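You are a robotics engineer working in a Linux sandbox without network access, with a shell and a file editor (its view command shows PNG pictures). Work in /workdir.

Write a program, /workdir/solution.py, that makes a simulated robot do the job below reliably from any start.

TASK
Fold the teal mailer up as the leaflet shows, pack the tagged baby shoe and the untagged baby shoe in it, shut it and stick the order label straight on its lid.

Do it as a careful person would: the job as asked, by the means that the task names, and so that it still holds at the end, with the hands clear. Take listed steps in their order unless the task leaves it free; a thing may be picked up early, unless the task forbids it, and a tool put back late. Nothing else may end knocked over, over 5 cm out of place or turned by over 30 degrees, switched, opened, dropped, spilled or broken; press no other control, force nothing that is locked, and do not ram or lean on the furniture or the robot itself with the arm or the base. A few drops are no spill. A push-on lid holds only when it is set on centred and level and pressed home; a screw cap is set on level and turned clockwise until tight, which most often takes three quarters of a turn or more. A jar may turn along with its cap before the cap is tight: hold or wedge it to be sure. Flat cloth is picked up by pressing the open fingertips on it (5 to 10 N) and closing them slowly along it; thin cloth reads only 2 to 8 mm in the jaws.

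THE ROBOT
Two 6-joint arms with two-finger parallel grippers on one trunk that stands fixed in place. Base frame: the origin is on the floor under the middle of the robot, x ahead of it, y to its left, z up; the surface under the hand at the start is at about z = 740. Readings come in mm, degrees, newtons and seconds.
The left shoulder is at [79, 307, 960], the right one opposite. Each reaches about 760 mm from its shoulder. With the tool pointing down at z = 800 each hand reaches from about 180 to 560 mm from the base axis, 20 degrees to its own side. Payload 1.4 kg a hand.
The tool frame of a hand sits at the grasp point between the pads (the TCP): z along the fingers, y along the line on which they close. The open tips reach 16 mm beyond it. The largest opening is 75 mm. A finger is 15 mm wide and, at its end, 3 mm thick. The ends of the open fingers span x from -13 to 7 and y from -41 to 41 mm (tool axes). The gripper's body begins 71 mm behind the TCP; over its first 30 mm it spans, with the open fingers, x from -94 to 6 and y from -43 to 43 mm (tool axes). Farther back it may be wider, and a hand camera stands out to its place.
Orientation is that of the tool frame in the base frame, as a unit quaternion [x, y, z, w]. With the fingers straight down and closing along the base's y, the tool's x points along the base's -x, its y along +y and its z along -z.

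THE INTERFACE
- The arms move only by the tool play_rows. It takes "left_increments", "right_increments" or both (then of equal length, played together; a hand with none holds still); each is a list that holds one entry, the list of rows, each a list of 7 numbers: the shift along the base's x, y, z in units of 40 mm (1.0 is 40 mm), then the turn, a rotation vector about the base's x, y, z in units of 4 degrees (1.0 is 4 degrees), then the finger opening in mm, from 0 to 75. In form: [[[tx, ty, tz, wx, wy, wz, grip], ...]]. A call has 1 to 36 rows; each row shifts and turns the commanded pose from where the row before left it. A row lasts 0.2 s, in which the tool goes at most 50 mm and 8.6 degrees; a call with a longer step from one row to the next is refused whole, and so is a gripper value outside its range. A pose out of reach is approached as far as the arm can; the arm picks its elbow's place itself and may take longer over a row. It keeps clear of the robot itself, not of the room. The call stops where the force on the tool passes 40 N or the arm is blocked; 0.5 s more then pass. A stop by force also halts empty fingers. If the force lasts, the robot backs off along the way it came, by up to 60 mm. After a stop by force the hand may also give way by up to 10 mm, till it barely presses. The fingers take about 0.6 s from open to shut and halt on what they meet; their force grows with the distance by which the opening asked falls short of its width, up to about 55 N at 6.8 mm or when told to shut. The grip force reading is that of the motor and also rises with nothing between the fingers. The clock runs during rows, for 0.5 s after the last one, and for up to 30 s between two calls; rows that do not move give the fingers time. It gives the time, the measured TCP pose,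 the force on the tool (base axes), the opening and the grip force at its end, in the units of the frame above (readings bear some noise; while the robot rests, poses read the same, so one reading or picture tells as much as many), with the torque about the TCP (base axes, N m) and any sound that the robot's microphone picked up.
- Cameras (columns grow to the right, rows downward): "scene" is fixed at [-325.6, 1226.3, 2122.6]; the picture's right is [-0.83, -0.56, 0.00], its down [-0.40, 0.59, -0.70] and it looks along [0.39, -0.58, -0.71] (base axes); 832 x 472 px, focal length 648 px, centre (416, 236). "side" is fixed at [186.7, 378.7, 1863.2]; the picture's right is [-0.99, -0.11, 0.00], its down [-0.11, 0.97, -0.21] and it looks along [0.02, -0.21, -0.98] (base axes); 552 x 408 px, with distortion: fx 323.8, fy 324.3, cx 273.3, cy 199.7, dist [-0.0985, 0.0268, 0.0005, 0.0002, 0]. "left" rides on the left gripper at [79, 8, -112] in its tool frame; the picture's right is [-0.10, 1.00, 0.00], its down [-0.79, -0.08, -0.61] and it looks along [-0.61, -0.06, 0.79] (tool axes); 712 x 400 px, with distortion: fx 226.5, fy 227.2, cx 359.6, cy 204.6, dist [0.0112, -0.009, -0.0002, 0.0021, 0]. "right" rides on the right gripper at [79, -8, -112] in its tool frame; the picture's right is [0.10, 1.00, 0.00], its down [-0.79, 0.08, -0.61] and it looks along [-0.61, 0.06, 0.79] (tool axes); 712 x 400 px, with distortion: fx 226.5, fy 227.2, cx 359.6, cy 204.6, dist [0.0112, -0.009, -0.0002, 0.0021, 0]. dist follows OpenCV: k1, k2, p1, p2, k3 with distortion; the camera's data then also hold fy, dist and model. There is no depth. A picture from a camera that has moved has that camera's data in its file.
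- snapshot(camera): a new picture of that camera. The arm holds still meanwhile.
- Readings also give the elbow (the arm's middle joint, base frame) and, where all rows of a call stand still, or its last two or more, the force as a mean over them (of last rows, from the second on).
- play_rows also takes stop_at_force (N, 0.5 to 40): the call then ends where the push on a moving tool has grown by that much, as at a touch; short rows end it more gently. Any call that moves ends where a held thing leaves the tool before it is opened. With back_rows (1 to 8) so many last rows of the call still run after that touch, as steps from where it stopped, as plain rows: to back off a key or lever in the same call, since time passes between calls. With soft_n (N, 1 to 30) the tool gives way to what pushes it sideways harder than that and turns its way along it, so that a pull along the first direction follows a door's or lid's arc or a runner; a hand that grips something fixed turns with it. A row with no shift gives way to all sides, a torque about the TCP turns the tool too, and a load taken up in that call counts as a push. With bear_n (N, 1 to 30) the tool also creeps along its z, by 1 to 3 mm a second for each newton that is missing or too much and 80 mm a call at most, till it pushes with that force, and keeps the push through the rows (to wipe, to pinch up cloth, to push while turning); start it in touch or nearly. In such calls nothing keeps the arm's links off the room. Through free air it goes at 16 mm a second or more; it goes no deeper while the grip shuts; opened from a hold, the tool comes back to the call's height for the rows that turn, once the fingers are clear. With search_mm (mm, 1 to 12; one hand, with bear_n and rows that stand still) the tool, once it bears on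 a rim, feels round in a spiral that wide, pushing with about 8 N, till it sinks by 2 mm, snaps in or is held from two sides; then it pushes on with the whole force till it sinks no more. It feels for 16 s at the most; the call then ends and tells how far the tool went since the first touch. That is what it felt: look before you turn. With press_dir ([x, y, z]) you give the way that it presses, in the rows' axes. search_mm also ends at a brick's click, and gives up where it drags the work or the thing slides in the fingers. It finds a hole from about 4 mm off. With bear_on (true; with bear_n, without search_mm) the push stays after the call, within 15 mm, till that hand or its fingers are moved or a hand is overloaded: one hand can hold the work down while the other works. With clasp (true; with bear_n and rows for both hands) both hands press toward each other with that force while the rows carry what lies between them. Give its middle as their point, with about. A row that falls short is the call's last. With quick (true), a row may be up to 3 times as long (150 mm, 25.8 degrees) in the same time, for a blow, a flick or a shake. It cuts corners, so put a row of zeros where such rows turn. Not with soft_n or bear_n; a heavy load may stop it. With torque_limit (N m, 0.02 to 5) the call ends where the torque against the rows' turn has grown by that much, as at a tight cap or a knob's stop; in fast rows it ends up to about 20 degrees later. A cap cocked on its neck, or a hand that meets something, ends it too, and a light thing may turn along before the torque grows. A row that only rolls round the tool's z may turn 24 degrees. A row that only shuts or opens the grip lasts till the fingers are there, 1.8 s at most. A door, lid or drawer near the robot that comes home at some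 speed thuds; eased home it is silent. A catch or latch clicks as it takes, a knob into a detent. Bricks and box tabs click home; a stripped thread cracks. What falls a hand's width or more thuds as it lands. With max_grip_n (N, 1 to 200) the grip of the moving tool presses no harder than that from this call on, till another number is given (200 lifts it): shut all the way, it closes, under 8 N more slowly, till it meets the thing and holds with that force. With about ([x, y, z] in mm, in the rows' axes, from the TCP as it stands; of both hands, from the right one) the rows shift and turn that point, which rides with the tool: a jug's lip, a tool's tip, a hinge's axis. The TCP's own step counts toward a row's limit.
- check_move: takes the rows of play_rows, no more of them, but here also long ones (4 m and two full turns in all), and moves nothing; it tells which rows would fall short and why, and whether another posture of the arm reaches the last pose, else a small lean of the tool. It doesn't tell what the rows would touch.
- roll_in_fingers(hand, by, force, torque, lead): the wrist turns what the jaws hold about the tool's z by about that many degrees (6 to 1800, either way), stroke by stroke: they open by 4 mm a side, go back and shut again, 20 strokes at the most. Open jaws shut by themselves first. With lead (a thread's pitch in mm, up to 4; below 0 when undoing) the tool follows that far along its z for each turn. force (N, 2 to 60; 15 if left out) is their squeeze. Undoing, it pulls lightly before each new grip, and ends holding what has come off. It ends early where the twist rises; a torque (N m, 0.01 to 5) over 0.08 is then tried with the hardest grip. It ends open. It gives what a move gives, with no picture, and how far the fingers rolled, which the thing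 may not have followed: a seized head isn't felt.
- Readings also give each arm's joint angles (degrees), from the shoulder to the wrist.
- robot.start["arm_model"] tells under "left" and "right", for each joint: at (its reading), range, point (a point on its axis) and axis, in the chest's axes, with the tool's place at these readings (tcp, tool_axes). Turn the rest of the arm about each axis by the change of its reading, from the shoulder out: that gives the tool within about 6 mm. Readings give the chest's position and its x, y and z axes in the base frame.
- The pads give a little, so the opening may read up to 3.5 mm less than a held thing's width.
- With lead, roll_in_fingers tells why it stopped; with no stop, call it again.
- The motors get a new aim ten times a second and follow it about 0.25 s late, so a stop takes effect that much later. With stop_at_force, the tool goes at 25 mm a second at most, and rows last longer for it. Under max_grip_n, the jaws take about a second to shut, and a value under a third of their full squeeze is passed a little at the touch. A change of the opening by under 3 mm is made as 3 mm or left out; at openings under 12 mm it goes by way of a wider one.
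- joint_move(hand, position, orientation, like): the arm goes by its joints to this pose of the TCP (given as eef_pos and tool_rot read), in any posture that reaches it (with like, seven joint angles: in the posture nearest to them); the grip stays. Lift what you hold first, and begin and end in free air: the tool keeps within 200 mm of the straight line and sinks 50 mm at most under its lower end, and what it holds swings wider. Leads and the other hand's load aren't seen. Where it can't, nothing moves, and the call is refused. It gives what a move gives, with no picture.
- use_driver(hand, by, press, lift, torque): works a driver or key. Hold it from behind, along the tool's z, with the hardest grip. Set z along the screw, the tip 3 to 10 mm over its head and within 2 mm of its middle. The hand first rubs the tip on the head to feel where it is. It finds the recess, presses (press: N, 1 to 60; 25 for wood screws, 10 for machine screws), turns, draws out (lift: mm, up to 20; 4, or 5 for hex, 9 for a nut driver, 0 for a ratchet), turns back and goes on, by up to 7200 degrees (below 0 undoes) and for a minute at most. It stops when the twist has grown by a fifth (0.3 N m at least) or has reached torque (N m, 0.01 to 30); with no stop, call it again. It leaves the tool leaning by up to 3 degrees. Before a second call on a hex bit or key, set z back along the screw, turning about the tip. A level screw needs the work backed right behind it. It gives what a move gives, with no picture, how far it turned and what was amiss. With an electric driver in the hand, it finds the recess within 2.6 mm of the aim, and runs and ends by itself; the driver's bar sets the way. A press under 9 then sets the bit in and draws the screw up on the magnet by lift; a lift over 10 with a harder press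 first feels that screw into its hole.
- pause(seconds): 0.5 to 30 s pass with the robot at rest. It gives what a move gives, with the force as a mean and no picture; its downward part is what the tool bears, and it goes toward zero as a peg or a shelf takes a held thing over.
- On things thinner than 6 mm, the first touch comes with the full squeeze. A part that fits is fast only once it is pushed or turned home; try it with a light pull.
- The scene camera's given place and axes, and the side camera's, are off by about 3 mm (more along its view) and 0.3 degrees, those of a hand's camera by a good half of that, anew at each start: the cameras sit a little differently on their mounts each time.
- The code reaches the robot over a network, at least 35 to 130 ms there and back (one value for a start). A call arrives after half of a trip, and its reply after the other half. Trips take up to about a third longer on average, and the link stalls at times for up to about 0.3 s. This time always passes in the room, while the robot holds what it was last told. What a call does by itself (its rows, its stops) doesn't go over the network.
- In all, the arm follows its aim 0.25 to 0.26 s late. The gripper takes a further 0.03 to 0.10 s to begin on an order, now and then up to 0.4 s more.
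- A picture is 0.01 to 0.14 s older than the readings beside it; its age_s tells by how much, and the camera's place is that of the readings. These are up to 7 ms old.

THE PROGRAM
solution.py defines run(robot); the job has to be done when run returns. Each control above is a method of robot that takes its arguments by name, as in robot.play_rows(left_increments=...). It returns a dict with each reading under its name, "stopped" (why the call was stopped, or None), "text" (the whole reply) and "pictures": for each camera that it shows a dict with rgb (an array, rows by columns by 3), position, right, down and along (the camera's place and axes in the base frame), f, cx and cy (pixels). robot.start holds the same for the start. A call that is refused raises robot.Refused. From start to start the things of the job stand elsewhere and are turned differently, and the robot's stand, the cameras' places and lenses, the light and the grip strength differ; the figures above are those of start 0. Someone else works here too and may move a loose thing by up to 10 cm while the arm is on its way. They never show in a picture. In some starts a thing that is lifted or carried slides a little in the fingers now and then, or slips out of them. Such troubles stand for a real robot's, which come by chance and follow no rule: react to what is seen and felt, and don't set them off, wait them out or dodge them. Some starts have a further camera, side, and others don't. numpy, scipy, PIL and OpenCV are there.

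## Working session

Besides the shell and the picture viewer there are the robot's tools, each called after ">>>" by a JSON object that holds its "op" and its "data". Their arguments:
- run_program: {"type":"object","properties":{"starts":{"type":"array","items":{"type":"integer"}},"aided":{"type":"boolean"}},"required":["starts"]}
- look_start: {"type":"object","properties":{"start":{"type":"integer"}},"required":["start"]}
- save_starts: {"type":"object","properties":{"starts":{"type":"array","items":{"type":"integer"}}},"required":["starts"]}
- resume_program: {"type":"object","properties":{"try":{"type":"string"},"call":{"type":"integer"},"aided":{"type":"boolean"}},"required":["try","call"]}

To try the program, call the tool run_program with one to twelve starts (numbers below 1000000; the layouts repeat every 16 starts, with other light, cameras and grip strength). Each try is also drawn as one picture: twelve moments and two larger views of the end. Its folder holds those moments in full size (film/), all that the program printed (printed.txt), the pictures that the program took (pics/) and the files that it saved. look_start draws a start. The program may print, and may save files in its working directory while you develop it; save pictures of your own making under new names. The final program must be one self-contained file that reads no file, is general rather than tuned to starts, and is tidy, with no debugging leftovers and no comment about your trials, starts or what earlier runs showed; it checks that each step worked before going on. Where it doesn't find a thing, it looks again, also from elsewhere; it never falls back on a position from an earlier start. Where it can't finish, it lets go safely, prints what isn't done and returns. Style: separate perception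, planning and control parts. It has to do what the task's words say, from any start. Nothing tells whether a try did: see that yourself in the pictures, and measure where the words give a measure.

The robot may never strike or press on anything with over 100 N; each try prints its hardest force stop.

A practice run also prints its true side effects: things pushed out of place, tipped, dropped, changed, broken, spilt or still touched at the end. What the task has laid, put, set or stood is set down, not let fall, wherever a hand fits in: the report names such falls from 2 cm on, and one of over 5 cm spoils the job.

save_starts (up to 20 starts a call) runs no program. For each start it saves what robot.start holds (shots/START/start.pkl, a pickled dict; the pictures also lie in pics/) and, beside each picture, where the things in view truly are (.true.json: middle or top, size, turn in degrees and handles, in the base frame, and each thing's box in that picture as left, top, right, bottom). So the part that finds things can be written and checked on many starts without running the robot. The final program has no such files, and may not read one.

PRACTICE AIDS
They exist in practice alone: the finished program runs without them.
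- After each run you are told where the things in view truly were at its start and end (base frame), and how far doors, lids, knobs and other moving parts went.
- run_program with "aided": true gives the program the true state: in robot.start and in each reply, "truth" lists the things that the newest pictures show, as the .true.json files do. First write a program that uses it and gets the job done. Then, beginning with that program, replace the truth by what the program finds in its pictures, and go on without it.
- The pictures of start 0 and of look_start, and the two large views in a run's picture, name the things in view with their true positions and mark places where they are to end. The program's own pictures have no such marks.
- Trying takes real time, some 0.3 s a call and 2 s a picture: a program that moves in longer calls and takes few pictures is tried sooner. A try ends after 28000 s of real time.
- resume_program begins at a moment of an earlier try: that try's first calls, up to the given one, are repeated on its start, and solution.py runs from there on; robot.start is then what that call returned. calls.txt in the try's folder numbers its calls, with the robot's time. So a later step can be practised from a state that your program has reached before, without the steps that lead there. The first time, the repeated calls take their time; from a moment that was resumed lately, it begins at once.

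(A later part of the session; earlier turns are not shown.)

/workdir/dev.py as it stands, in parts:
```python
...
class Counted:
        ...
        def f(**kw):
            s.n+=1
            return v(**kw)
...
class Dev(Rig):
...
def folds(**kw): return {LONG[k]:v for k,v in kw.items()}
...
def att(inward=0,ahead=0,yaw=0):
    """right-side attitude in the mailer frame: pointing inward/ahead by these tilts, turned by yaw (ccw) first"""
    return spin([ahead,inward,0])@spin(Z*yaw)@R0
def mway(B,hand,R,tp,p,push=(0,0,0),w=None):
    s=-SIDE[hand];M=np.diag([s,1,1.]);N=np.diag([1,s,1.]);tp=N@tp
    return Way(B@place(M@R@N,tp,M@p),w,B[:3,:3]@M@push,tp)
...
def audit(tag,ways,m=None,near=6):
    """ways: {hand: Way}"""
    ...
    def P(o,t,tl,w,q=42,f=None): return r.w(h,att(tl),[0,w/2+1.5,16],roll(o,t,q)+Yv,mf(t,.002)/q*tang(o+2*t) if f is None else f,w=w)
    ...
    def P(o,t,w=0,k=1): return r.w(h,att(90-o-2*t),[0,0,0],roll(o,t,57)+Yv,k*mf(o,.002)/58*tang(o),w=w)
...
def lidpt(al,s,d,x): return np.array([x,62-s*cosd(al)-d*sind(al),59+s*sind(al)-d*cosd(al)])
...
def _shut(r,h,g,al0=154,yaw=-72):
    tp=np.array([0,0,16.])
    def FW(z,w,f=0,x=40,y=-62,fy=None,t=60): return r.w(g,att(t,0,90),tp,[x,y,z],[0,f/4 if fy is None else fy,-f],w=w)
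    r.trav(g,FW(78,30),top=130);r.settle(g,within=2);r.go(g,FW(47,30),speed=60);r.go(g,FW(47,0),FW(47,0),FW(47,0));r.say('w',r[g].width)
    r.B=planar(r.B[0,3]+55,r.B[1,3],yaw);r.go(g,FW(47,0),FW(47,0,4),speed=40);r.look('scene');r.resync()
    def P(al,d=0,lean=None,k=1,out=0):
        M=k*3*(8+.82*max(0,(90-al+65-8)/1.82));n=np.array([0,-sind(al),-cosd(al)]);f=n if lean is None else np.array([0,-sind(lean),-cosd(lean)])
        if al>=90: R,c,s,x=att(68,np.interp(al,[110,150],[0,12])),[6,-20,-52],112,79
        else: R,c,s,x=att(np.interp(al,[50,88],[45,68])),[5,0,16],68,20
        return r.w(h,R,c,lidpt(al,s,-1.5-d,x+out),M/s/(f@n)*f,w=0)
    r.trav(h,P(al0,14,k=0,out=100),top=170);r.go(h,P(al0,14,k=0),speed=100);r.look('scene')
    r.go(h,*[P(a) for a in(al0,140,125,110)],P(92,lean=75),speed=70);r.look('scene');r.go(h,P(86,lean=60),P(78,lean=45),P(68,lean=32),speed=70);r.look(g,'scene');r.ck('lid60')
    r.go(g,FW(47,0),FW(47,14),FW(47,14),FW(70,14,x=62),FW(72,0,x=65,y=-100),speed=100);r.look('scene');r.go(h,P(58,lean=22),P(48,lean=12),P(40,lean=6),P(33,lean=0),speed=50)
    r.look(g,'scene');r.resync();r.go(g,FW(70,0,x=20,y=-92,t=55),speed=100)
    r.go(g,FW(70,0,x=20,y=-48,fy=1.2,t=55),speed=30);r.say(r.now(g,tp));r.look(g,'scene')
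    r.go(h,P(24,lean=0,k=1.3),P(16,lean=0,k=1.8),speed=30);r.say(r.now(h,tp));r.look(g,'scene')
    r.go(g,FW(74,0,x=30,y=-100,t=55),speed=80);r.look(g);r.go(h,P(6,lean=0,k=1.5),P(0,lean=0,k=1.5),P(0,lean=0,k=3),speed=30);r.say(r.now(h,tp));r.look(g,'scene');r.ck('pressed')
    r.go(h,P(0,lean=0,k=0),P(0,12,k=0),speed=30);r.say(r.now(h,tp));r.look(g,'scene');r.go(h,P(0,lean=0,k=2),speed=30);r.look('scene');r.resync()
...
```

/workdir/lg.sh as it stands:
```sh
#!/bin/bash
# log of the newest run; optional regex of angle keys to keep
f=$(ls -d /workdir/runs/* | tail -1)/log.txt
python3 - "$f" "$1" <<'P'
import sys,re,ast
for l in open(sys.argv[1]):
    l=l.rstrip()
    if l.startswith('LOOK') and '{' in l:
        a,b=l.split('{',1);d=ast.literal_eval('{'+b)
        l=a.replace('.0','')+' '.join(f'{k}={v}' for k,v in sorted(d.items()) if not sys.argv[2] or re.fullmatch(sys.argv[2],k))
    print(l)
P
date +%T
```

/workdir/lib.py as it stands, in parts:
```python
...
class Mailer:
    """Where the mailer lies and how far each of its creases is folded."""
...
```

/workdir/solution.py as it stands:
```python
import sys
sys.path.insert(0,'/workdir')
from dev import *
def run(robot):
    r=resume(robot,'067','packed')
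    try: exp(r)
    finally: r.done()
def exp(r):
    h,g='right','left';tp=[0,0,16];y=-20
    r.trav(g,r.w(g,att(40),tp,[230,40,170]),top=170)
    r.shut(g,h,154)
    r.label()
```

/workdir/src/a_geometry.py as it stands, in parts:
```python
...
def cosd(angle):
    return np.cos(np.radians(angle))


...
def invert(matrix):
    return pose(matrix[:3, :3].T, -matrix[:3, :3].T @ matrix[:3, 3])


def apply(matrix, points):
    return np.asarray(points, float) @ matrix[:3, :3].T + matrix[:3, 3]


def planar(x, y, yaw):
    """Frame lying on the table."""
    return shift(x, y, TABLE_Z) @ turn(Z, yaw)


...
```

```bash
cd /workdir && cat src/a_geometry.py src/b_mailer.py
```

```text
import re

import cv2
import numpy as np
from scipy.optimize import least_squares
from scipy.spatial.transform import Rotation

# =============================================================================
# Geometry (mm and degrees; poses are 4 x 4 matrices)
# =============================================================================

X, Y, Z = np.eye(3)
HANDS = ("left", "right")
SIDE = {"left": 1, "right": -1}
TABLE_Z = 740.0


class Failed(Exception):
    """A step could not be done."""


def unit(v):
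    v = np.asarray(v, float)
    return v / np.linalg.norm(v, axis=-1, keepdims=True)


def cosd(angle):
    return np.cos(np.radians(angle))


def sind(angle):
    return np.sin(np.radians(angle))


def wrap(angle):
    return (angle + 180.0) % 360.0 - 180.0


def pose(rotation=np.eye(3), position=(0, 0, 0)):
    matrix = np.eye(4)
    matrix[:3, :3] = rotation
    matrix[:3, 3] = position
    return matrix


def shift(x=0.0, y=0.0, z=0.0):
    return pose(position=(x, y, z))


def spin(vector):
    """Rotation matrix of a rotation vector in degrees."""
    return cv2.Rodrigues(np.radians(np.asarray(vector, float)))[0]


def spin_vector(rotation):
    return np.degrees(Rotation.from_matrix(rotation).as_rotvec())


def turn(axis, angle, about=(0, 0, 0)):
    rotation = spin(np.asarray(axis, float) * angle)
    return pose(rotation, np.asarray(about) - rotation @ about)


def invert(matrix):
    return pose(matrix[:3, :3].T, -matrix[:3, :3].T @ matrix[:3, 3])


def apply(matrix, points):
    return np.asarray(points, float) @ matrix[:3, :3].T + matrix[:3, 3]


def planar(x, y, yaw):
    """Frame lying on the table."""
    return shift(x, y, TABLE_Z) @ turn(Z, yaw)


def heading(matrix):
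    return np.degrees(np.arctan2(matrix[1, 0], matrix[0, 0]))


def gap(a, b):
    """Distance and angle between two poses."""
    return (np.linalg.norm(a[:3, 3] - b[:3, 3]),
            np.linalg.norm(spin_vector(b[:3, :3] @ a[:3, :3].T)))


def blend(a, b, t):
    rotation = spin(t * spin_vector(b[:3, :3] @ a[:3, :3].T)) @ a[:3, :3]
    return pose(rotation, a[:3, 3] + t * (b[:3, 3] - a[:3, 3]))


def place(rotation, tool_point, target):
    """Tool pose of this rotation that puts a point of the tool on the target."""
    return pose(rotation, np.asarray(target, float) - rotation @ tool_point)


# =============================================================================
# Arm kinematics
# =============================================================================

DOWN = np.diag([-1.0, 1.0, -1.0])
JOINT_RANGE = np.array([[-148, 173], [-88, 118], [22, 175], [-88, 88], [2, 178], [-118, 118.0]])
UPPER_ARM = 264.0
FOREARM = np.array([245.0, 0.0, 60.0])
WRIST = 74.0
WRIST_IN_TOOL = np.array([-44.0, 0.0, -166.3])


def arm_root(hand):
    return np.array([60.0, 300.0 * SIDE[hand], 960.0])


def chain(hand, q):
    """Tool pose, and the places of shoulder, elbow and the two wrist joints."""
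    side = SIDE[hand]
    swing = spin(Z * -side * q[0])
    shoulder = arm_root(hand) + swing @ (20.0, 0, 0)
    elbow = shoulder + swing @ spin(Y * q[1]) @ (0, 0, UPPER_ARM)
    wrist = elbow + swing @ spin(Y * (q[1] + q[2] - 90)) @ FOREARM
    pitched = swing @ spin(Y * (q[1] + q[2] + q[3] - 180))
    cross = wrist - pitched @ (0, 0, WRIST)
    rotation = pitched @ spin(X * side * (q[4] - 90)) @ spin(Z * side * q[5]) @ DOWN
    return pose(rotation, cross - rotation @ WRIST_IN_TOOL), np.array([shoulder, elbow, wrist, cross])


def forward(hand, q):
    return chain(hand, q)[0]


def inverse(hand, tool):
    """Joint angles for a tool pose; a pose beyond reach gives a straight elbow."""
    side = SIDE[hand]
    cross = apply(tool, WRIST_IN_TOOL) - arm_root(hand)
    azimuth = np.degrees(np.arctan2(cross[1], cross[0]))
    m = spin(Z * -azimuth) @ tool[:3, :3] @ DOWN
    lean = np.degrees(np.arcsin(np.clip(-m[1, 2], -1, 1)))
    pitch = np.degrees(np.arctan2(m[0, 2], m[2, 2]))
    roll = np.degrees(np.arctan2(m[1, 0], m[1, 1]))
    out = np.hypot(cross[0], cross[1]) - 20 + WRIST * sind(pitch)
    up = cross[2] + WRIST * cosd(pitch)
    forearm = np.linalg.norm(FOREARM)
    bend = np.arccos(np.clip((out**2 + up**2 - UPPER_ARM**2 - forearm**2) / (2 * UPPER_ARM * forearm), -1, 1))
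    shoulder = np.degrees(np.arctan2(out, up)
                          - np.arctan2(forearm * np.sin(bend), UPPER_ARM + forearm * np.cos(bend)))
    elbow = np.degrees(bend + np.arctan2(FOREARM[2], FOREARM[0]))
    return np.array([-side * azimuth, shoulder, elbow, pitch + 180 - shoulder - elbow,
                     90 + side * lean, side * roll])


def joint_torque(hand, q, point, force):
    """Torques (N m) with which the joints make a point of the tool exert a force."""
    tool, (shoulder, elbow, wrist, cross) = chain(hand, q)
    side = SIDE[hand]
    swing = spin(Z * -side * q[0])
    pitched = swing @ spin(Y * (q[1] + q[2] + q[3] - 180))
    axes = np.array([-side * Z, *[swing[:, 1]] * 3, side * pitched[:, 0], -side * tool[:3, 2]])
    levers = apply(tool, point) - np.array([arm_root(hand), shoulder, elbow, wrist, cross, cross])
    return np.cross(axes, levers) @ force / 1000


def joint_margin(q):
    return min((q - JOINT_RANGE[:, 0]).min(), (JOINT_RANGE[:, 1] - q).min())


def gravity_torque(hand, q):
    """Rough torque (N m) of the arm's own weight on each joint."""
    tool, joints = chain(hand, q)
    swing = spin(Z * -SIDE[hand] * q[0])
    out = joints @ swing[:, 0]
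    grip = apply(tool, (-44, 0, -100))
    masses = np.array([1.3, 1.0, 0.5, 1.0])
    places = np.array([out[:2].mean(), out[1:3].mean(), out[3], grip @ swing[:, 0]])
    pitching = [masses[i:] @ (places[i:] - out[i]) for i in range(3)]
    leaning = -SIDE[hand] * (grip - joints[3]) @ swing[:, 1] * cosd(q[1] + q[2] + q[3] - 180)
    return 0.00981 * np.array([0, *pitching, leaning, 0])


def beads(a, b, radius, count):
    """Spheres (x, y, z, radius) along a line."""
    return np.c_[np.linspace(a, b, count), np.broadcast_to(radius, count)]


_FINGER = np.vstack([beads((3, 2, 13), (-3, 11, -60), np.linspace(3, 12, 8), 8),
                     beads((-5, 2, 13), (-74, 11, -60), np.linspace(3, 12, 10), 10),
                     beads((-20, 8, -40), (-35, 8, -40), 9, 2), beads((-20, 11, -60), (-56, 11, -60), 12, 3)])
_BODY = np.vstack([beads((-78, y, -86), (-10, y, -86), 20, 4) for y in (-27, 0, 27)]
                  + [beads((-44, 0, -120), (-44, 0, -175), 33, 3), beads((0, 0, -125), (65, 0, -125), 15, 4),
                     [[88, 0, -124, 24]]])


def arm_spheres(hand, q, opening):
    """Spheres that cover an arm from the elbow on; the fingers come first."""
    tool, (shoulder, elbow, wrist, cross) = chain(hand, q)
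    local = np.vstack([(_FINGER + (0, opening / 2, 0, 0)) * (1, sign, 1, 1) for sign in (1, -1)] + [_BODY])
    swing = spin(Z * -SIDE[hand] * q[0])
    ahead = np.cross(swing[:, 1], unit(wrist - cross))
    crook = elbow + swing @ spin(Y * (q[1] + q[2] - 90)) @ (50, 0, FOREARM[2])
    return np.vstack([np.c_[apply(tool, local[:, :3]), local[:, 3]],
                      beads(cross + 45 * ahead, cross + 72 * ahead, 37, 2), [[*wrist, 50]],
                      beads(crook, wrist, 38, 5), [[*elbow, 50]]])


def clearance(a, b):
    """Smallest gap between two sets of spheres."""
    return (np.linalg.norm(a[:, None, :3] - b[:, :3], axis=2) - a[:, 3:] - b[:, 3]).min()


class ArmModel:
    """Maps motor readings to the true poses of a hand and its camera."""

    PLAY = np.array([0.18, 0.06, 0.03, 0.08, 0.08, 0.08])
    PRIOR = np.array([0.0] * 12 + [0.05, 0.03, 0.25, 0.2])
    SPREAD = np.array([3.0] * 6 + [2.5] * 3 + [0.17] * 3 + [0.1] * 4)

    def __init__(self, hand, mount):
        self.hand = hand
        self.mount = mount
        self.params = self.PRIOR.copy()
        self.finger_shift = np.zeros(3)

    def joint_error(self, params, torque, lag):
        return params[:6] + np.r_[0, params[12:16], 0] * torque + self.PLAY * np.tanh(lag / 0.2)

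    def camera_mount(self, params):
        return pose(spin(params[9:12]) @ self.mount[:3, :3], self.mount[:3, 3] + params[6:9])

    def camera(self, posture, params=None):
        params = self.params if params is None else params
        q, torque, lag = posture
        return forward(self.hand, q + self.joint_error(params, torque, lag)) @ self.camera_mount(params)

    def camera_in_tool(self):
        return shift(*self.finger_shift) @ self.mount

    def tool(self, posture):
        return self.camera(posture) @ invert(self.camera_in_tool())

    def joints(self, tool):
        """Motor angles at which the fingers truly take this pose."""
        q = inverse(self.hand, tool @ self.camera_in_tool() @ invert(self.camera_mount(self.params)))
        return q - self.joint_error(self.params, gravity_torque(self.hand, q - self.params[:6]), 0.0)


# =============================================================================
# The mailer (its frame: middle of the base, x to its right, y toward the lid)
# =============================================================================

CARD = 1.7
WALL_Y, WALL_H = 62.0, 58.1
SIDE_X, TOP_X, INNER_X, INNER_END = 85.9, 143.9, 148.6, 205.5
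EAR_X, EAR_END = 83.3, 140.8
LID_Y, TUCK_Y, TUCK_END = 120.1, 241.8, 294.8
WING_X, WING_END = 77.4, 127.5

_FRONT = [(0, -108.8), (4.5, -109.7), (8.2, -112.2), (10.6, -115.8), (11.5, -120.1), (EAR_X, -120.1)]
_EAR = [(EAR_X, 118.9), (117, 116.4), (EAR_END, 103.1), (EAR_END, 64.0)]
_INNER = [(INNER_X, -59.7), (INNER_END, -56.9), (INNER_END, 56.9), (INNER_X, 59.7)]
_WING = [(80, 121.5), (95.6, 129.5), (107.6, 141.3), (118.9, 158.1), (WING_END, 175.3), (WING_END, 220),
         (WING_X, 237.8)]
_TUCK = [(73.4, TUCK_Y), (73.4, 273), (71, 283), (64.4, 290.9), (53, TUCK_END), (0, TUCK_END)]


def mirrored(half):
    """A symmetric outline from its right half, counter-clockwise."""
    half = np.array(half, float)
    return np.vstack([half, (half * (-1, 1))[::-1][half[::-1, 0] > 0]])


BLANK_OUTLINE = mirrored(_FRONT + [(x, -y) for x, y in _EAR] + [(TOP_X, -WALL_Y)] + _INNER + [(TOP_X, WALL_Y)]
                         + _EAR[::-1] + _WING + _TUCK)


def _panels():
    """Name -> (parent, a point on the crease, the way the flat panel runs from it, corners)."""
    panels = {
        "base": (None, (0, 0), (0, 0), mirrored([(SIDE_X, -WALL_Y), (SIDE_X, WALL_Y)])),
        "front": ("base", (0, -WALL_Y), (0, -1), mirrored(_FRONT + [(EAR_X, -WALL_Y)])),
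        "back": ("base", (0, WALL_Y), (0, 1), mirrored([(EAR_X, WALL_Y), (EAR_X, LID_Y)])),
        "lid": ("back", (0, LID_Y), (0, 1), mirrored([(WING_X, LID_Y), (WING_X, TUCK_Y)])),
        "tuck": ("lid", (0, TUCK_Y), (0, 1), mirrored(_TUCK))}
    ear = np.array(_EAR + [(EAR_X, 64.0)])
    halves = {
        "front ear": ("front", EAR_X, (ear * (1, -1))),
        "back ear": ("back", EAR_X, ear[::-1]),
        "outer": ("base", SIDE_X, [(SIDE_X, -WALL_Y), (TOP_X, -WALL_Y), (TOP_X, WALL_Y), (SIDE_X, WALL_Y)]),
        "top": ("outer", TOP_X, [(TOP_X, -60.0), (INNER_X, -59.7), (INNER_X, 59.7), (TOP_X, 60.0)]),
        "inner": ("top", INNER_X, _INNER),
        "wing": ("lid", WING_X, [(WING_X, 121.5)] + _WING)}
    for hand in HANDS:
        sign = -SIDE[hand]
        for name, (parent, x, corners) in halves.items():
            parent = parent if parent in panels else f"{hand} {parent}"
            panels[f"{hand} {name}"] = (parent, (sign * x, 0), (sign, 0), (np.array(corners) * (sign, 1))[::sign])
    return panels


PANELS = _panels()


class Mailer:
    """Where the mailer lies and how far each of its creases is folded."""

    def __init__(self, frame, folds=None):
        self.frame = frame
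        self.folds = {name: 0.0 for name in PANELS} | (folds or {})

    def with_folds(self, folds):
        return Mailer(self.frame, self.folds | folds)

    def panel_frames(self):
        """For each panel the pose that takes its place in the flat blank to the room."""
        frames = {None: self.frame}
        for name, (parent, crease, run, _) in PANELS.items():
            frames[name] = frames[parent] @ turn((run[1], -run[0], 0), self.folds[name], (*crease, CARD / 2))
        del frames[None]
        return frames

    def polygons(self):
        return {name: apply(frame, np.c_[PANELS[name][3], np.full(len(PANELS[name][3]), CARD / 2)])
                for name, frame in self.panel_frames().items()}
```

```bash
cd /workdir && cat src/c_perception.py src/d_control.py
```

```text
# =============================================================================
# Perception
# =============================================================================

class Picture:
    """A picture with its camera's lens and pose."""

    def __init__(self, data):
        self.rgb = np.asarray(data["rgb"])
        self.height, self.width = self.rgb.shape[:2]
        self.focal = np.array([data["f"], data.get("fy", data["f"])], float)
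        self.centre = np.array([data["cx"], data["cy"]], float)
        self.distortion = np.array(data.get("dist", np.zeros(5)), float)
        axes = np.array([data["right"], data["down"], data["along"]], float).T
        self.pose = pose(Rotation.from_matrix(axes).as_matrix(), data["position"])
        self.hand = self.posture = self.opening = None

    def taken_by(self, arm):
        self.hand, self.posture, self.opening = arm.hand, arm.posture(), arm.width
        self.pose = arm.model.camera(self.posture)

    def project(self, points, camera=None):
        """Pixels of points; those behind the camera or far off its axis come out far outside."""
        local = apply(invert(self.pose if camera is None else camera), points)
        depth = np.maximum(local[..., 2], 1e-3)
        x, y = local[..., 0] / depth, local[..., 1] / depth
        k1, k2, p1, p2, k3 = self.distortion
        r2 = np.minimum(x * x + y * y, 3.6)
        radial = 1 + r2 * (k1 + r2 * (k2 + r2 * k3))
        xc, yc = np.clip(x, -2, 2), np.clip(y, -2, 2)
        u = x * radial + 2 * p1 * xc * yc + p2 * (r2 + 2 * xc * xc)
        v = y * radial + p1 * (r2 + 2 * yc * yc) + 2 * p2 * xc * yc
        return np.clip(np.stack([u, v], -1) * self.focal + self.centre, -2e4, 2e4)

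    def rays(self, pixels, camera=None):
        lens = np.array([[self.focal[0], 0, self.centre[0]], [0, self.focal[1], self.centre[1]], [0, 0, 1]])
        flat = cv2.undistortPoints(np.asarray(pixels, float).reshape(-1, 1, 2), lens, self.distortion)[:, 0]
        return unit(np.c_[flat, np.ones(len(flat))] @ (self.pose if camera is None else camera)[:3, :3].T)

    def at_height(self, pixels, z):
        rays = self.rays(pixels)
        return self.pose[:3, 3] + rays * ((z - self.pose[2, 3]) / rays[:, 2:])

    def inside(self, pixels, border=4):
        return ((pixels >= border) & (pixels <= np.array([self.width, self.height]) - 1 - border)).all(-1)


def sample(image, pixels):
    """Bilinear values of an image on a two-dimensional array of pixels."""
    pixels = pixels.astype(np.float32)
    return cv2.remap(image, pixels[..., 0], pixels[..., 1], cv2.INTER_LINEAR, borderMode=cv2.BORDER_REPLICATE)


def tealness(rgb):
    rgb = rgb.astype(np.float32)
    return (rgb[..., 1] + rgb[..., 2]) / 2 - rgb[..., 0]


def outline_samples(polygon, spacing=4.0):
    """Points along a counter-clockwise polygon, with their outward normals."""
    points, normals = [], []
    for a, b in zip(polygon, np.roll(polygon, -1, axis=0)):
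        length = np.linalg.norm(b - a)
        if length >= 6:
            along = (b - a) / length
            for distance in np.linspace(2.5, length - 2.5, max(1, int(length / spacing))):
                points.append([*(a + along * distance), 0])
                normals.append([along[1], -along[0], 0])
    return np.array(points), np.array(normals)


def edge_normals(picture, camera, points, normals, tangents):
    """Pixels of edge points, and the unit image normals that point out of the shape."""
    pixels = picture.project(points, camera)
    along = picture.project(points + tangents, camera) - pixels
    across = np.c_[along[:, 1], -along[:, 0]] / (np.linalg.norm(along, axis=1, keepdims=True) + 1e-9)
    outward = ((picture.project(points + normals, camera) - pixels) * across).sum(1)
    return pixels, across * np.sign(outward)[:, None]


def find_edges(image, pixels, normals, span, level=0.0, contrast=12.0):
    """Searches along the normals for a fall from above the level to below it."""
    offsets = np.arange(-span - 3, span + 3.01, 0.5)
    profile = sample(image, pixels[:, None] + normals[:, None] * offsets[None, :, None]) - level
    fall = (profile[:, 4:-8] - profile[:, 8:-4]) * ((profile[:, :-12] > contrast) & (profile[:, 12:] < -contrast))
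    best = np.clip(fall.argmax(1), 1, fall.shape[1] - 2)
    before, peak, after = (fall[np.arange(len(best)), best + k] for k in (-1, 0, 1))
    found = (peak > 0.7 * contrast) & (before > 0) & (after > 0)
    fraction = np.clip(0.5 * (before - after) / (before - 2 * peak + after - 1e-6), -1, 1)
    return pixels + normals * (offsets[best + 6] + 0.5 * fraction)[:, None], found


def robust_steps(residuals, count, scale, damping, rounds=4):
    """Gauss-Newton from zero with Cauchy weights; gives the solution and its residuals."""
    x = np.zeros(count)
    for _ in range(rounds):
        r = residuals(x)
        jacobian = np.array([(residuals(x + 1e-3 * e) - r) / 1e-3 for e in np.eye(count)]).T
        weight = 1 / (1 + (r / scale) ** 2)
        x = x - np.linalg.solve(jacobian.T @ (jacobian * weight[:, None]) + np.diag(damping),
                                jacobian.T @ (weight * r) + damping * x)
    return x, residuals(x)


def fit_blank(picture, camera, spans=(25, 16, 10, 6, 4, 3, 3)):
    """Pose of the camera over the flat blank and the outline points that it sees, or None."""
    image = cv2.GaussianBlur(tealness(picture.rgb), (0, 0), 0.6)
    points, normals = outline_samples(BLANK_OUTLINE)
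    tangents = np.cross(Z, normals)
    for span in spans:
        facing = ((camera[:3, 3] - points) * normals).sum(1) > 0
        points[:, 2] = np.where(facing, CARD / 2, CARD)
        pixels, across = edge_normals(picture, camera, points, normals, tangents)
        edges, found = find_edges(image, pixels, across, span)
        found &= picture.inside(pixels)
        if found.sum() < 40:
            return None

        def moved(x):
            return pose(spin(x[:3]) @ camera[:3, :3], camera[:3, 3] + x[3:])

        step, errors = robust_steps(
            lambda x: ((picture.project(points[found], moved(x)) - edges[found]) * across[found]).sum(1),
            6, span / 5, np.array([0.03] * 3 + [0.003] * 3))
        camera = moved(step)
    good = np.abs(errors) < 1.0
    return (camera, points[found][good]) if good.sum() >= 60 and good.mean() > 0.75 else None


FINGERTIPS = np.array([[5.5, -39.7, 16.0], [5.5, 39.7, 16.0]])


def fingertip_pixels(picture, mount):
    """Pixels of the two open fingertips in a hand camera's picture."""
    image = picture.rgb.max(2).astype(np.float32)
    tips = []
    for u, v in np.round(picture.project(FINGERTIPS, mount)).astype(int):
        patch = cv2.resize(image[v - 14:v + 22, u - 18:u + 18], None, fx=4, fy=4, interpolation=cv2.INTER_CUBIC)
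        level = (np.percentile(patch[-40:], 15) + np.median(patch[:24])) / 2
        labels = cv2.connectedComponents((patch < level).astype(np.uint8))[1]
        rows, columns = np.nonzero(labels == np.bincount(labels[-8:].ravel(), minlength=2)[1:].argmax() + 1)
        if len(rows) < 100:
            return np.full((2, 2), np.nan)
        near = (rows >= rows.min() + 6) & (rows < rows.min() + 22)
        tips.append([u - 18.5 + (columns[near].mean() + 0.5) / 4, v - 14.5 + rows.min() / 4])
    return np.array(tips)


def calibrate_fingers(model, pictures):
    """Finds where the camera sits relative to the fingertips."""
    tips = np.nanmedian([fingertip_pixels(p, model.mount) for p in pictures], axis=0)
    model.finger_shift = least_squares(
        lambda x: np.r_[(pictures[0].project(FINGERTIPS, shift(*x) @ model.mount) - tips).ravel() / 0.3, x / 2.5],
        np.zeros(3)).x


def calibrate_arms(models, views, blank):
    """Fits both arm models and the blank's frame to views (picture, camera over the blank, points)."""
    size = len(ArmModel.PRIOR)
    seen = [(picture, points[::len(points) // 16], camera) for picture, camera, points in views]
    seen = [(picture, points, picture.project(points, camera)) for picture, points, camera in seen]
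    start = np.array([blank[0, 3], blank[1, 3], heading(blank)])

    def residuals(x):
        params = dict(zip(HANDS, x[3:].reshape(2, size)))
        frame = planar(*x[:3])
        errors = [(picture.project(apply(frame, points),
                                   models[picture.hand].camera(picture.posture, params[picture.hand]))
                   - pixels).ravel() * 4 / np.sqrt(len(points)) for picture, points, pixels in seen]
        priors = [(params[hand] - ArmModel.PRIOR) / ArmModel.SPREAD for hand in HANDS]
        return np.concatenate(errors + priors + [(x[:3] - start) / (6, 6, 1)])

    fit = least_squares(residuals, np.concatenate([start] + [models[hand].params for hand in HANDS]), max_nfev=8)
    for hand, params in zip(HANDS, fit.x[3:].reshape(2, size)):
        models[hand].params = params
    return planar(*fit.x[:3]), np.sqrt(2 * fit.cost / len(views)) / 4


# =============================================================================
# Control
# =============================================================================

class Way:
    """A waypoint: tool pose, finger opening and the force (N) that a point of the tool is to exert."""

    def __init__(self, tool=None, opening=None, push=(0, 0, 0), point=(0, 0, 16)):
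        self.tool, self.opening = tool, opening
        self.push, self.point = np.asarray(push, float), np.asarray(point, float)


def pushing_torque(hand, tool, point, push):
    """Joint torques for a push, lessened where the soft joints would trail the command too far."""
    q = inverse(hand, tool)
    torque = joint_torque(hand, q, point, push)
    lead = gap(forward(hand, q), forward(hand, q + torque / Arm.STIFFNESS))[0]
    return torque * min(1.0, Arm.LONGEST_LEAD / (lead + 1e-6))


class Arm:
    """What is known of one arm: its model, its readings and what it was last told."""

    FRICTION = np.array([0.3, 0.4, 0.35, 0.38, 0.44, 0.38])
    FRICTION_PER_LOAD = np.array([0.04, 0.055, 0.06, 0.15, 0.25, 0.15])
    STIFFNESS = np.radians([80.0, 80.0, 80.0, 10.0, 10.0, 10.0])
    LONGEST_LEAD = 92.0

    def __init__(self, hand, start):
        self.hand = hand
        self.reading = start
        tool = pose(np.array(start["arm_model"][hand]["tool_axes"]).T, start[hand + "_eef_pos"])
        self.model = ArmModel(hand, invert(tool) @ Picture(start["pictures"][hand]).pose)
        self.opening = min(75.0, self.width)
        self.rebase()

    def read_pose(self):
        return pose(Rotation.from_quat(self.reading[self.hand + "_tool_rot"]).as_matrix(),
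                    self.reading[self.hand + "_eef_pos"])

    def posture(self):
        q = inverse(self.hand, self.read_pose())
        return q, gravity_torque(self.hand, q), q - inverse(self.hand, self.command)

    @property
    def tool(self):
        """Where the fingers truly are."""
        return self.model.tool(self.posture())

    @property
    def goal(self):
        """Where the fingers were last sent."""
        return self.model.tool((self.aim, gravity_torque(self.hand, self.aim), 0.0))

    @property
    def width(self):
        return self.reading[self.hand + "_width"]

    @property
    def force(self):
        return np.array(self.reading[self.hand + "_force"])

    def command_for(self, q, opening, torque):
        """Commanded pose that sends the joints to q with this torque, their friction made up for."""
        self.slack = np.clip(self.slack + (q - self.aim) / 0.2, -1, 1)
        self.trim = self.trim * np.exp(-np.abs(q - self.aim) / 8)
        self.aim, self.opening, self.torque = q, opening, torque
        friction = self.FRICTION + self.FRICTION_PER_LOAD * np.abs(torque - gravity_torque(self.hand, q))
        wanted = q + friction * self.slack + self.trim + torque / self.STIFFNESS
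        return forward(self.hand, np.clip(wanted, JOINT_RANGE[:, 0] + 0.5, JOINT_RANGE[:, 1] - 0.5))

    def row_to(self, command):
        step = (command[:3, 3] - self.command[:3, 3]) / 40
        twist = spin_vector(command[:3, :3] @ self.command[:3, :3].T) / 4
        self.command = command
        return [float(v) for v in (*step, *twist, np.clip(self.opening, 0, 75))]

    def rebase(self):
        """After a stop the robot's command is where the arm stands."""
        self.command = self.read_pose()
        self.aim = self.posture()[0]
        self.trim, self.slack, self.torque = np.zeros((3, 6))


class Rig:
    """Both arms: moves through true poses, and pictures with true camera poses."""

    def __init__(self, robot):
        self.robot = robot
        self.arms = {hand: Arm(hand, robot.start) for hand in HANDS}
        self.cameras = list(robot.start["pictures"])
        self.clicks = 0

    def __getitem__(self, hand):
        return self.arms[hand]

    def take(self, reply):
        for arm in self.arms.values():
            arm.reading = reply
        return reply

    def snapshot(self, camera):
        picture = Picture(self.robot.snapshot(camera=camera)["pictures"][camera])
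        if camera in HANDS:
            picture.taken_by(self[camera])
        return picture

    def play(self, tracks, **options):
        """Plays lists of (joint angles, opening, torque), one per hand. False if the robot was stopped.

        Any stop relaxes both arms, so the idle one is told its push again. A card that slides
        out from between the jaws is no reason to stop: the rest of the track is played."""
        idle = {hand: [(arm.aim, arm.opening, arm.torque)] for hand, arm in self.arms.items()
                if hand not in tracks and arm.torque.any()}
        rows, steps = {hand: [] for hand in tracks}, []
        for index, step in enumerate(zip(*tracks.values())):
            legs = {hand: (self[hand].command, self[hand].command_for(*aim)) for hand, aim in zip(tracks, step)}
            count = int(np.ceil((np.array([gap(*leg) for leg in legs.values()]) / (49.0, 8.5)).max() + 1e-9))
            for hand, leg in legs.items():
                rows[hand] += [self[hand].row_to(blend(*leg, (i + 1) / count)) for i in range(count)]
            steps += [index] * count
        for first in range(0, len(steps), 36):
            batch = {hand + "_increments": [rows[hand][first:first + 36]] for hand in rows}
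            reply = self.take(self.robot.play_rows(**batch, **options))
            self.clicks += str(reply.get("heard", "")).count("click")
            if reply["stopped"] or "out of reach" in reply["text"]:
                for hand in HANDS if reply["stopped"] else tracks:
                    self[hand].rebase()
                if idle and reply["stopped"]:
                    self.play(idle)
                row = re.search(r"row (\d+).*held thing", reply["stopped"] or "")
                if not row:
                    return False
                done = steps[min(first + int(row.group(1)), len(steps) - 1)]
                return self.play({hand: track[done:] for hand, track in tracks.items()}, **options)
        return True

    def move(self, paths, speed=100.0, **options):
        """Goes through waypoints, each a tool pose or a Way; the hands keep in step."""
        tracks = {hand: [] for hand in paths}
        last = {hand: (self[hand].goal, self[hand].opening, self[hand].torque) for hand in paths}
        for index in range(max(len(path) for path in paths.values())):
            ends = dict(last)
            for hand, path in paths.items():
                if index < len(path):
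                    way = path[index] if isinstance(path[index], Way) else Way(path[index])
                    tool = last[hand][0] if way.tool is None else way.tool
                    ends[hand] = (tool, last[hand][1] if way.opening is None else way.opening,
                                  pushing_torque(hand, tool, way.point, way.push))
            gaps = np.array([(*gap(last[hand][0], ends[hand][0]),
                              np.abs((ends[hand][2] - last[hand][2]) / Arm.STIFFNESS).max())
                             for hand in paths]).max(axis=0)
            count = int(max(1, np.ceil(gaps / (0.2 * speed, min(6.0, 0.08 * speed), 1.5)).max()))
            for hand in paths:
                for t in np.arange(1, count + 1) / count:
                    q = self[hand].model.joints(blend(last[hand][0], ends[hand][0], t))
                    if joint_margin(q) < -3:
                        raise Failed(f"the {hand} hand cannot reach where it is needed")
                    tracks[hand].append((q, *(a + t * (b - a) for a, b in zip(last[hand][1:], ends[hand][1:]))))
            last = ends
        return self.play(tracks, **options)

    def go(self, hand, *path, speed=100.0, **options):
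        return self.move({hand: path}, speed, **options)

    def grip(self, hand, opening, **options):
        self.play({hand: [(self[hand].aim, opening, self[hand].torque)] * 2}, **options)
        return self[hand].width

    def settle(self, *hands, within=1.0, tries=4):
        """Trims the commands of free hands until they rest where they were sent."""
        for _ in range(tries):
            off = [self[hand] for hand in hands if gap(self[hand].tool, self[hand].goal)[0] > within]
            if not off:
                break
            for arm in off:
                error = arm.aim - arm.posture()[0]
                behind = error * arm.slack > 0
                arm.trim = np.clip(arm.trim + np.where(behind, 0.9, 0.3) * error, -2.0, 2.0)
                arm.slack = np.where(np.abs(error) > 0.12, np.sign(error), arm.slack)
            self.play({arm.hand: [(arm.aim, arm.opening, arm.torque)] for arm in off})
```

```bash
cd /workdir && cat > tmp/aud.py <<'E'
import sys;sys.path.insert(0,'/workdir')
from dev import *
tp=np.array([0,0,16.])
W=lambda h,R,tp,p,w=0:mway(B,h,R,np.array(tp,float),np.array(p,float),np.zeros(3),w)
B=planar(420,-20,-72)
def peg(al):
    t=np.interp(al,[80,120],[0,1])
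    R=att(np.interp(al,[50,88],[45,68]),np.interp(al,[110,150],[0,12]))
    c=np.array([5,np.interp(al,[90,150],[0,3]),16])
    return R,c,np.interp(al,[60,100,150],[68,78,80]),np.interp(al,[100,150],[20,30]),np.interp(al,[90,120,154],[1.5,6,20])
for al in (154,140,125,110,92,86,68,50,31,0):
    st=dict(F=91,B=91,lid=90-al,T=91,Lw=93,Rw=93,Lfe=90,Lbe=90,Rfe=90,Rbe=90,Ro=90,Rt=90,Ri=90,Lo=90,Lt=90,Li=90);m=Mailer(B,folds(**st))
    R,c,s,x,d=peg(al)
    w=W('left',R,c,lidpt(al,s,-d,x));print(apply(invert(B)@w.tool,tp))
    audit(f'{al}',{'left':w,'right':W('right',att(60,0,90),tp,[40,-62,47] if al>50 else [20,-92,72])},m,12)
E
python3 tmp/aud.py
```

```text
[-31.7 147.9  74.1]
154 | l q[ 10  53 100 -31  42  55] mg 40/40 tab 67 xmin 386 lid:-6#28 T:4#42 Lw:-7#28 | r q[ 15  40 107  39  30 -96] mg 22/22 tab 17 xmin 343 F:-2#25 Rfe:5#27 Ro:5#27 Rt:3#27 Ri:3#27 | hh 194
[-29.4 137.3  97.6]
140 | l q[ 10  49 101 -26  41  55] mg 39/39 tab 91 xmin 381 lid:-8#27 T:4#41 Lw:-9#28 | r q[ 15  40 107  39  30 -96] mg 22/22 tab 17 xmin 343 F:-2#25 Rfe:5#27 Ro:5#27 Rt:3#27 Ri:3#27 | hh 194
[-25.9 119.  117.8]
125 | l q[ 11  46 101 -20  39  56] mg 37/37 tab 111 xmin 371 lid:-8#27 T:5#41 Lw:-6#28 | r q[ 15  40 107  39  30 -96] mg 22/22 tab 17 xmin 343 F:-2#25 Rfe:5#27 Ro:5#27 Rt:3#27 Ri:3#27 | hh 173
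[-22.4  98.  130.2]
110 | l q[ 12  43 102 -17  37  57] mg 35/35 tab 123 xmin 359 lid:-7#29 T:1#29 Lw:-7#29 | r q[ 15  40 107  39  30 -96] mg 22/22 tab 17 xmin 343 F:-2#25 Rfe:5#27 Ro:5#27 Rt:3#27 Ri:3#27 | hh 153
[-20.   71.5 134.8]
92 | l q[ 14  39 109 -21  38  59] mg 36/36 tab 128 xmin 334 lid:-0#29 T:6#29 Lw:-0#29 | r q[ 15  40 107  39  30 -96] mg 22/22 tab 17 xmin 343 F:-2#25 Rfe:5#27 Ro:5#27 Rt:3#27 Ri:3#27 | hh 132
[-20.   63.3 133.4]
86 | l q[ 15  38 111 -20  40  59] mg 38/38 tab 129 xmin 327 lid:2#5 T:9#29 Lw:2#5 | r q[ 15  40 107  39  30 -96] mg 22/22 tab 17 xmin 343 F:-2#25 Rfe:5#27 Ro:5#27 Rt:3#27 Ri:3#27 | hh 126
[-20.   42.2 124.5]
68 | l q[ 19  33 109  -4  48  53] mg 46/46 tab 139 xmin 310 lid:3#0 Lw:11#5 | r q[ 15  40 107  39  30 -96] mg 22/22 tab 17 xmin 343 F:-2#25 T:4#46 Rfe:5#27 Ro:5#27 Rt:3#27 Ri:3#27 Rw:11#47 | hh 112
[-20.   24.4 112.1]
50 | l q[ 23  32 105   9  57  50] mg 55/55 tab 145 xmin 299 lid:2#0 | r q[ 18  30 117  33  30 -90] mg 28/28 tab 42 xmin 308  | hh 110
[-20.    9.5  95.3]
31 | l q[ 24  32 110   4  58  52] mg 56/56 tab 128 xmin 285 lid:2#0 | r q[ 18  30 117  33  30 -90] mg 28/28 tab 42 xmin 308  | hh 98
[-20.   -1.   60.5]
0 | l q[ 25  36 114  -4  59  53] mg 57/57 tab 94 xmin 275 lid:0#8 | r q[ 18  30 117  33  30 -90] mg 28/28 tab 42 xmin 308  | hh 90
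```

```bash
cd /workdir && python3 - <<'E'
s=open('dev.py').read()
old=s[s.rindex("        if al>=90: R,c,s,x=att(68"):s.rindex("    r.trav(h,P(al0,14,k=0,out=100)")]
new='''        R=att(np.interp(al,[50,88],[45,68]),np.interp(al,[110,150],[0,12]));s=np.interp(al,[60,100],[68,76]);x=np.interp(al,[100,150],[20,35])
        return r.w(h,R,[5,0,16],lidpt(al,s,-1.5-d-max(0,-cosd(al))*((77-x)*.6+3),x+out),M/s/(f@n)*f,w=0)
'''
s=s[:s.rindex(old)]+new+s[s.rindex(old)+len(old):]
open('dev.py','w').write(s)
s=open('tmp/aud.py').read()
s=s.replace("    R,c,s,x,d=peg(al)\n","    R=att(np.interp(al,[50,88],[45,68]),np.interp(al,[110,150],[0,12]));s=np.interp(al,[60,100],[68,76]);x=np.interp(al,[100,150],[20,35]);c=[5,0,16];d=1.5+max(0,-cosd(al))*((77-x)*.6+3)\n")
open('tmp/aud.py','w').write(s)
E
python3 tmp/aud.py | cut -c1-110; sed -i 's/P(92,lean=75),speed=70);r.look(.scene.);r.go(h,P(86,lean=60),P(78,lean=45),P(68,lean=32),speed=70)/P(92,lean=75),speed=70);r.look("scene");r.go(h,P(86,lean=60),P(78,lean=45),P(72,lean=36),speed=70)/' dev.py; python3 dry.py
```

```text
[-35.5 147.   69. ]
154 | l q[  9  54 101 -32  42  55] mg 40/40 tab 62 xmin 384 lid:-3#28 T:10#42 Lw:-3#28 | r q[ 15  40 107  39  
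[-32.4 140.9  89.7]
140 | l q[ 10  51 100 -26  40  55] mg 38/38 tab 83 xmin 383 lid:-5#28 Lw:-5#28 | r q[ 15  40 107  39  30 -96] 
[-27.7 127.2 109.9]
125 | l q[ 10  48  99 -20  38  56] mg 36/36 tab 104 xmin 378 lid:-1#29 T:10#29 Lw:-1#29 | r q[ 15  40 107  39 
[-23.  105.8 125.8]
110 | l q[ 12  45 100 -16  36  57] mg 34/34 tab 119 xmin 366 lid:1#29 T:7#29 Lw:1#29 | r q[ 15  40 107  39  30
[-20.   72.4 133.3]
92 | l q[ 14  39 109 -21  38  59] mg 36/36 tab 126 xmin 335 lid:1#29 T:8#29 Lw:1#29 | r q[ 15  40 107  39  30 
[-20.   63.4 132.1]
86 | l q[ 15  38 111 -21  40  59] mg 38/38 tab 128 xmin 327 lid:2#5 T:10#30 Lw:2#5 | r q[ 15  40 107  39  30 -
[-20.   42.3 124.1]
68 | l q[ 19  33 109  -4  48  53] mg 46/46 tab 139 xmin 311 lid:3#0 Lw:11#5 | r q[ 15  40 107  39  30 -96] mg 
[-20.   24.4 112.1]
50 | l q[ 23  32 105   9  57  50] mg 55/55 tab 145 xmin 299 lid:2#0 | r q[ 18  30 117  33  30 -90] mg 28/28 ta
[-20.    9.5  95.3]
31 | l q[ 24  32 110   4  58  52] mg 56/56 tab 128 xmin 285 lid:2#0 | r q[ 18  30 117  33  30 -90] mg 28/28 ta
[-20.   -1.   60.5]
0 | l q[ 25  36 114  -4  59  53] mg 57/57 tab 94 xmin 275 lid:0#8 | r q[ 18  30 117  33  30 -90] mg 28/28 tab 
dry: time 55 {}
```

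>>> {"op": "resume_program", "data": {"try": "067_start3", "call": 345, "aided": true}}

```text
start 3: the program ran to its end; ended at 591 s after 80 calls; force stops 0; side effects: ticket is still touched; mailer back is still touched; mailer lid is still touched; picture: runs/069_start3/film.png
truly, at the start (base frame, mm): teal mailer middle [431.0, -43.0, 741.0], turned -87.0 degrees; tagged baby shoe middle [430.0, 258.0, 761.0], turned 87.0 degrees; teal mailer inside top [435.0, -43.0, 742.0], turned -87.0 degrees; untagged baby shoe middle [610.0, 205.0, 761.0], turned -59.0 degrees; order label middle [542.0, -427.0, 815.0], turned -55.0 degrees; teal mailer right front ear middle [347.0, -159.0, 741.0], turned to -0.0 degrees (shut 90.0, open 0.0); teal mailer left front ear middle [335.0, 63.0, 741.0], turned to -0.0 degrees (shut 90.0, open 0.0); teal mailer right wall top middle [439.0, -189.0, 741.0], turned to 0.0 degrees (shut 90.0, open 0.0); teal mailer right outer wall middle [437.0, -158.0, 741.0], turned to 0.0 degrees (shut 90.0, open 0.0); teal mailer right inner wall middle [440.0, -220.0, 741.0], turned to 0.0 degrees (shut 90.0, open 0.0); teal mailer left wall top middle [423.0, 103.0, 741.0], turned to 0.0 degrees (shut 90.0, open 0.0); teal mailer left inner wall middle [421.0, 134.0, 741.0], turned to 0.0 degrees (shut 90.0, open 0.0); teal mailer left outer wall middle [425.0, 72.0, 741.0], turned to 0.0 degrees (shut 90.0, open 0.0); teal mailer front wall middle [340.0, -48.0, 741.0], turned to 0.0 degrees (shut 90.0, open 0.0); teal mailer right back ear middle [526.0, -149.0, 741.0], turned to 0.0 degrees (shut 90.0, open 0.0); teal mailer left back ear middle [514.0, 73.0, 741.0], turned to 0.0 degrees (shut 90.0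, open 0.0)
truly, at the end (base frame, mm): teal mailer middle [386.0, -49.0, 741.0], turned -55.0 degrees; tagged baby shoe middle [409.0, -45.0, 763.0], turned 125.0 degrees; teal mailer inside top [390.0, -47.0, 742.0], turned -55.0 degrees; untagged baby shoe middle [375.0, -76.0, 763.0], turned -56.0 degrees; order label middle [401.0, -66.0, 839.0], turned -55.0 degrees; teal mailer back wall middle [436.0, -13.0, 770.0], turned to 91.3 degrees (shut 90.0, open 0.0); teal mailer tuck flap middle [334.0, -86.0, 842.0], turned to 71.9 degrees (shut 90.0, open 0.0); teal mailer lid middle [393.0, -44.0, 829.0], turned to 58.8 degrees (shut 90.0, open 0.0); teal mailer right lid wing middle [427.0, -115.0, 812.0], turned to 89.2 degrees (shut 90.0, open 0.0); teal mailer right wall top middle [435.0, -117.0, 799.0], turned to 87.6 degrees (shut 90.0, open 0.0); teal mailer front wall middle [336.0, -85.0, 770.0], turned to 91.0 degrees (shut 90.0, open 0.0); teal mailer left lid wing middle [338.0, 10.0, 812.0], turned to 93.3 degrees (shut 90.0, open 0.0); teal mailer left wall top middle [338.0, 19.0, 799.0], turned to 87.6 degrees (shut 90.0, open 0.0); teal mailer right outer wall middle [436.0, -119.0, 770.0], turned to 89.6 degrees (shut 90.0, open 0.0); teal mailer left inner wall middle [340.0, 17.0, 771.0], turned to 91.7 degrees (shut 90.0, open 0.0); teal mailer left outer wall middle [337.0, 21.0, 770.0], turned to 89.6 degrees (shut 90.0, open 0.0)
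truly, parts that move: teal mailer right front ear turns from 90 (shut) to 0 (open) degrees: -0 at the start, -0 to 89.6 on the way, 89.6 at the end; teal mailer left front ear turns from 90 (shut) to 0 (open) degrees: -0 at the start, -0 to 89.6 on the way, 89.6 at the end; teal mailer right wall top turns from 90 (shut) to 0 (open) degrees: 0 at the start, 0 to 88 on the way, 87.6 at the end; teal mailer right outer wall turns from 90 (shut) to 0 (open) degrees: 0 at the start, 0 to 89.6 on the way, 89.6 at the end; teal mailer right inner wall turns from 90 (shut) to 0 (open) degrees: 0 at the start, 0 to 92 on the way, 91.7 at the end; teal mailer left wall top turns from 90 (shut) to 0 (open) degrees: 0 at the start, 0 to 88.2 on the way, 87.6 at the end; teal mailer left inner wall turns from 90 (shut) to 0 (open) degrees: 0 at the start, 0 to 92.1 on the way, 91.7 at the end; teal mailer left outer wall turns from 90 (shut) to 0 (open) degrees: 0 at the start, 0 to 89.6 on the way, 89.6 at the end
```

```bash
cd /workdir && ./lg.sh 'F|lid|T|[LR]w'
```

```text
w 1.5
LOOK 0  [420, -18, 741] -71 tilt 0 F=90.2
LOOK 1  [420, -18, 741] -71 tilt 0 F=90.2 Lw=93.3 T=89.6 lid=-62.4
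LOOK 2  [421, -19, 742] -71 tilt 0 F=90.6 Lw=93.3 T=89.6 lid=0.8
LOOK 3  [421, -19, 741] -71 tilt 0 F=90.1 Lw=93.3 Rw=89.2 T=89.9 lid=23.3
CHECKPOINT lid60 361
LOOK 5  [417, -20, 741] -67 tilt 0 F=90.3 Lw=93.3 T=91.7 lid=17.8
LOOK 6  [417, -20, 741] -67 tilt 0 F=90.3 Lw=93.3 Rw=89.2 T=91.1 lid=62.2
[ 22.9 -48.5  66.9]
LOOK 8  [427, -12, 741] -55 tilt 0 F=91.2 Lw=93.3 Rw=89.2 T=99.7 lid=65.2
[29.5 11.7 69.3]
LOOK 10  [427, -13, 741] -54 tilt 0 F=91.3 Lw=93.3 Rw=89.2 T=87.0 lid=81.5
LOOK 12  [427, -13, 741] -54 tilt 0 F=91.2 Lw=93.3 Rw=89.2 T=83.2 lid=83.5
[26.7  8.5 61.2]
LOOK 13  [427, -17, 741] -54 tilt 0 F=91.3 Lw=93.3 Rw=89.2 T=60.7 lid=87.3
CHECKPOINT pressed 378
[23.   3.9 72.3]
LOOK 15  [427, -18, 741] -54 tilt 0 F=91.1 Lw=93.3 Rw=89.2 T=71.5 lid=79.8
LOOK 17  [427, -18, 741] -54 tilt 0 F=91.3 Lw=93.3 Rw=89.2 T=62.9 lid=87.1
LOOK 18  [427, -18, 741] -54 tilt 0 F=91.3 Lw=93.3 Rw=89.2 T=56.5 lid=87.5
{'order label': ([542.0, -427.0, 817.0], -55.0, 0, [60.0, 85.0, 0.0], [815.0, 818.0]), 'label feeder': ([575.0, -404.0, 777.0], -55.0, 0, [120.0, 118.0, 75.0], [740.0, 815.0])}
w 4.2
LOOK 19  [427, -18, 741] -54 tilt 0 F=91.3 Lw=93.3 Rw=89.2 T=56.5 lid=87.5
{'order label': ([538.0, -430.0, 833.0], -55.0, 39, [60.0, 85.0, 0.0], [815.0, 851.0]), 'label feeder': ([575.0, -404.0, 777.0], -55.0, 0, [120.0, 118.0, 75.0], [740.0, 815.0])}
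CHECKPOINT pinched 394
[ 0.4 -2.2 -5.2]
LOOK 21  [427, -18, 741] -54 tilt 0 F=91.3 Lw=93.3 Rw=89.2 T=56.1 lid=87.5
{'order label': ([537.0, -430.0, 834.0], -55.0, 41, [60.0, 85.0, 0.0], [815.0, 852.0]), 'label feeder': ([575.0, -404.0, 777.0], -55.0, 0, [120.0, 118.0, 75.0], [740.0, 815.0])}
[-0.3  0.7 -1.4] 0.1
LOOK 22  [427, -18, 741] -54 tilt 0 F=91.3 Lw=93.3 Rw=89.2 T=55.7 lid=87.5
{'order label': ([547.0, -423.0, 871.0], -55.0, 42, [60.0, 85.0, 0.0], [843.0, 899.0])}
LOOK 24  [427, -18, 741] -54 tilt 0 F=91.3 Lw=93.3 Rw=89.2 T=55.7 lid=87.5
{'order label': ([426.0, -46.0, 858.0], -54.0, 40, [60.0, 85.0, 0.0], [831.0, 885.0])}
CHECKPOINT held 405
LOOK 27  [427, -19, 741] -54 tilt 0 F=91.3 Lw=93.3 Rw=89.2 T=55.7 lid=87.5
{'order label': ([430.0, -44.0, 826.0], -54.0, 37, [60.0, 85.0, 0.0], [801.0, 851.0])}
LOOK 28  [427, -19, 741] -54 tilt 0 F=91.3 Lw=93.3 Rw=89.2 T=55.7 lid=87.5
{'order label': ([434.0, -41.0, 819.0], -54.0, 25, [60.0, 85.0, 0.0], [801.0, 838.0])}
LOOK 29  [427, -19, 741] -54 tilt 0 F=91.3 Lw=93.3 Rw=89.2 T=55.7 lid=87.5
{'order label': ([433.0, -41.0, 811.0], -54.0, 4, [60.0, 85.0, 0.0], [801.0, 822.0])}
CHECKPOINT laid 412
LOOK 31  [427, -19, 741] -54 tilt 0 F=91.3 Lw=93.3 Rw=89.2 T=69.0 lid=86.7
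{'order label': ([433.0, -42.0, 811.0], -54.0, 3, [60.0, 85.0, 0.0], [801.0, 821.0])}
LOOK 33  [427, -19, 741] -54 tilt 0 F=91.3 Lw=93.3 Rw=89.2 T=65.0 lid=87.0
{'order label': ([436.0, -40.0, 814.0], -54.0, 2, [60.0, 85.0, 0.0], [801.0, 827.0])}
[ 3.9  3.9 -2.8]
LOOK 35  [417, -28, 741] -55 tilt 0 F=91.3 Lw=93.3 Rw=89.2 T=65.7 lid=86.9
{'order label': ([426.0, -49.0, 814.0], -55.0, 2, [60.0, 85.0, 0.0], [801.0, 827.0])}
LOOK 37  [386, -49, 741] -55 tilt 0 F=91.0 Lw=93.3 Rw=89.2 T=71.9 lid=58.8
{'order label': ([401.0, -66.0, 839.0], -55.0, 37, [60.0, 85.0, 0.0], [814.0, 864.0])}
CHECKPOINT last 425
18:04:18
```

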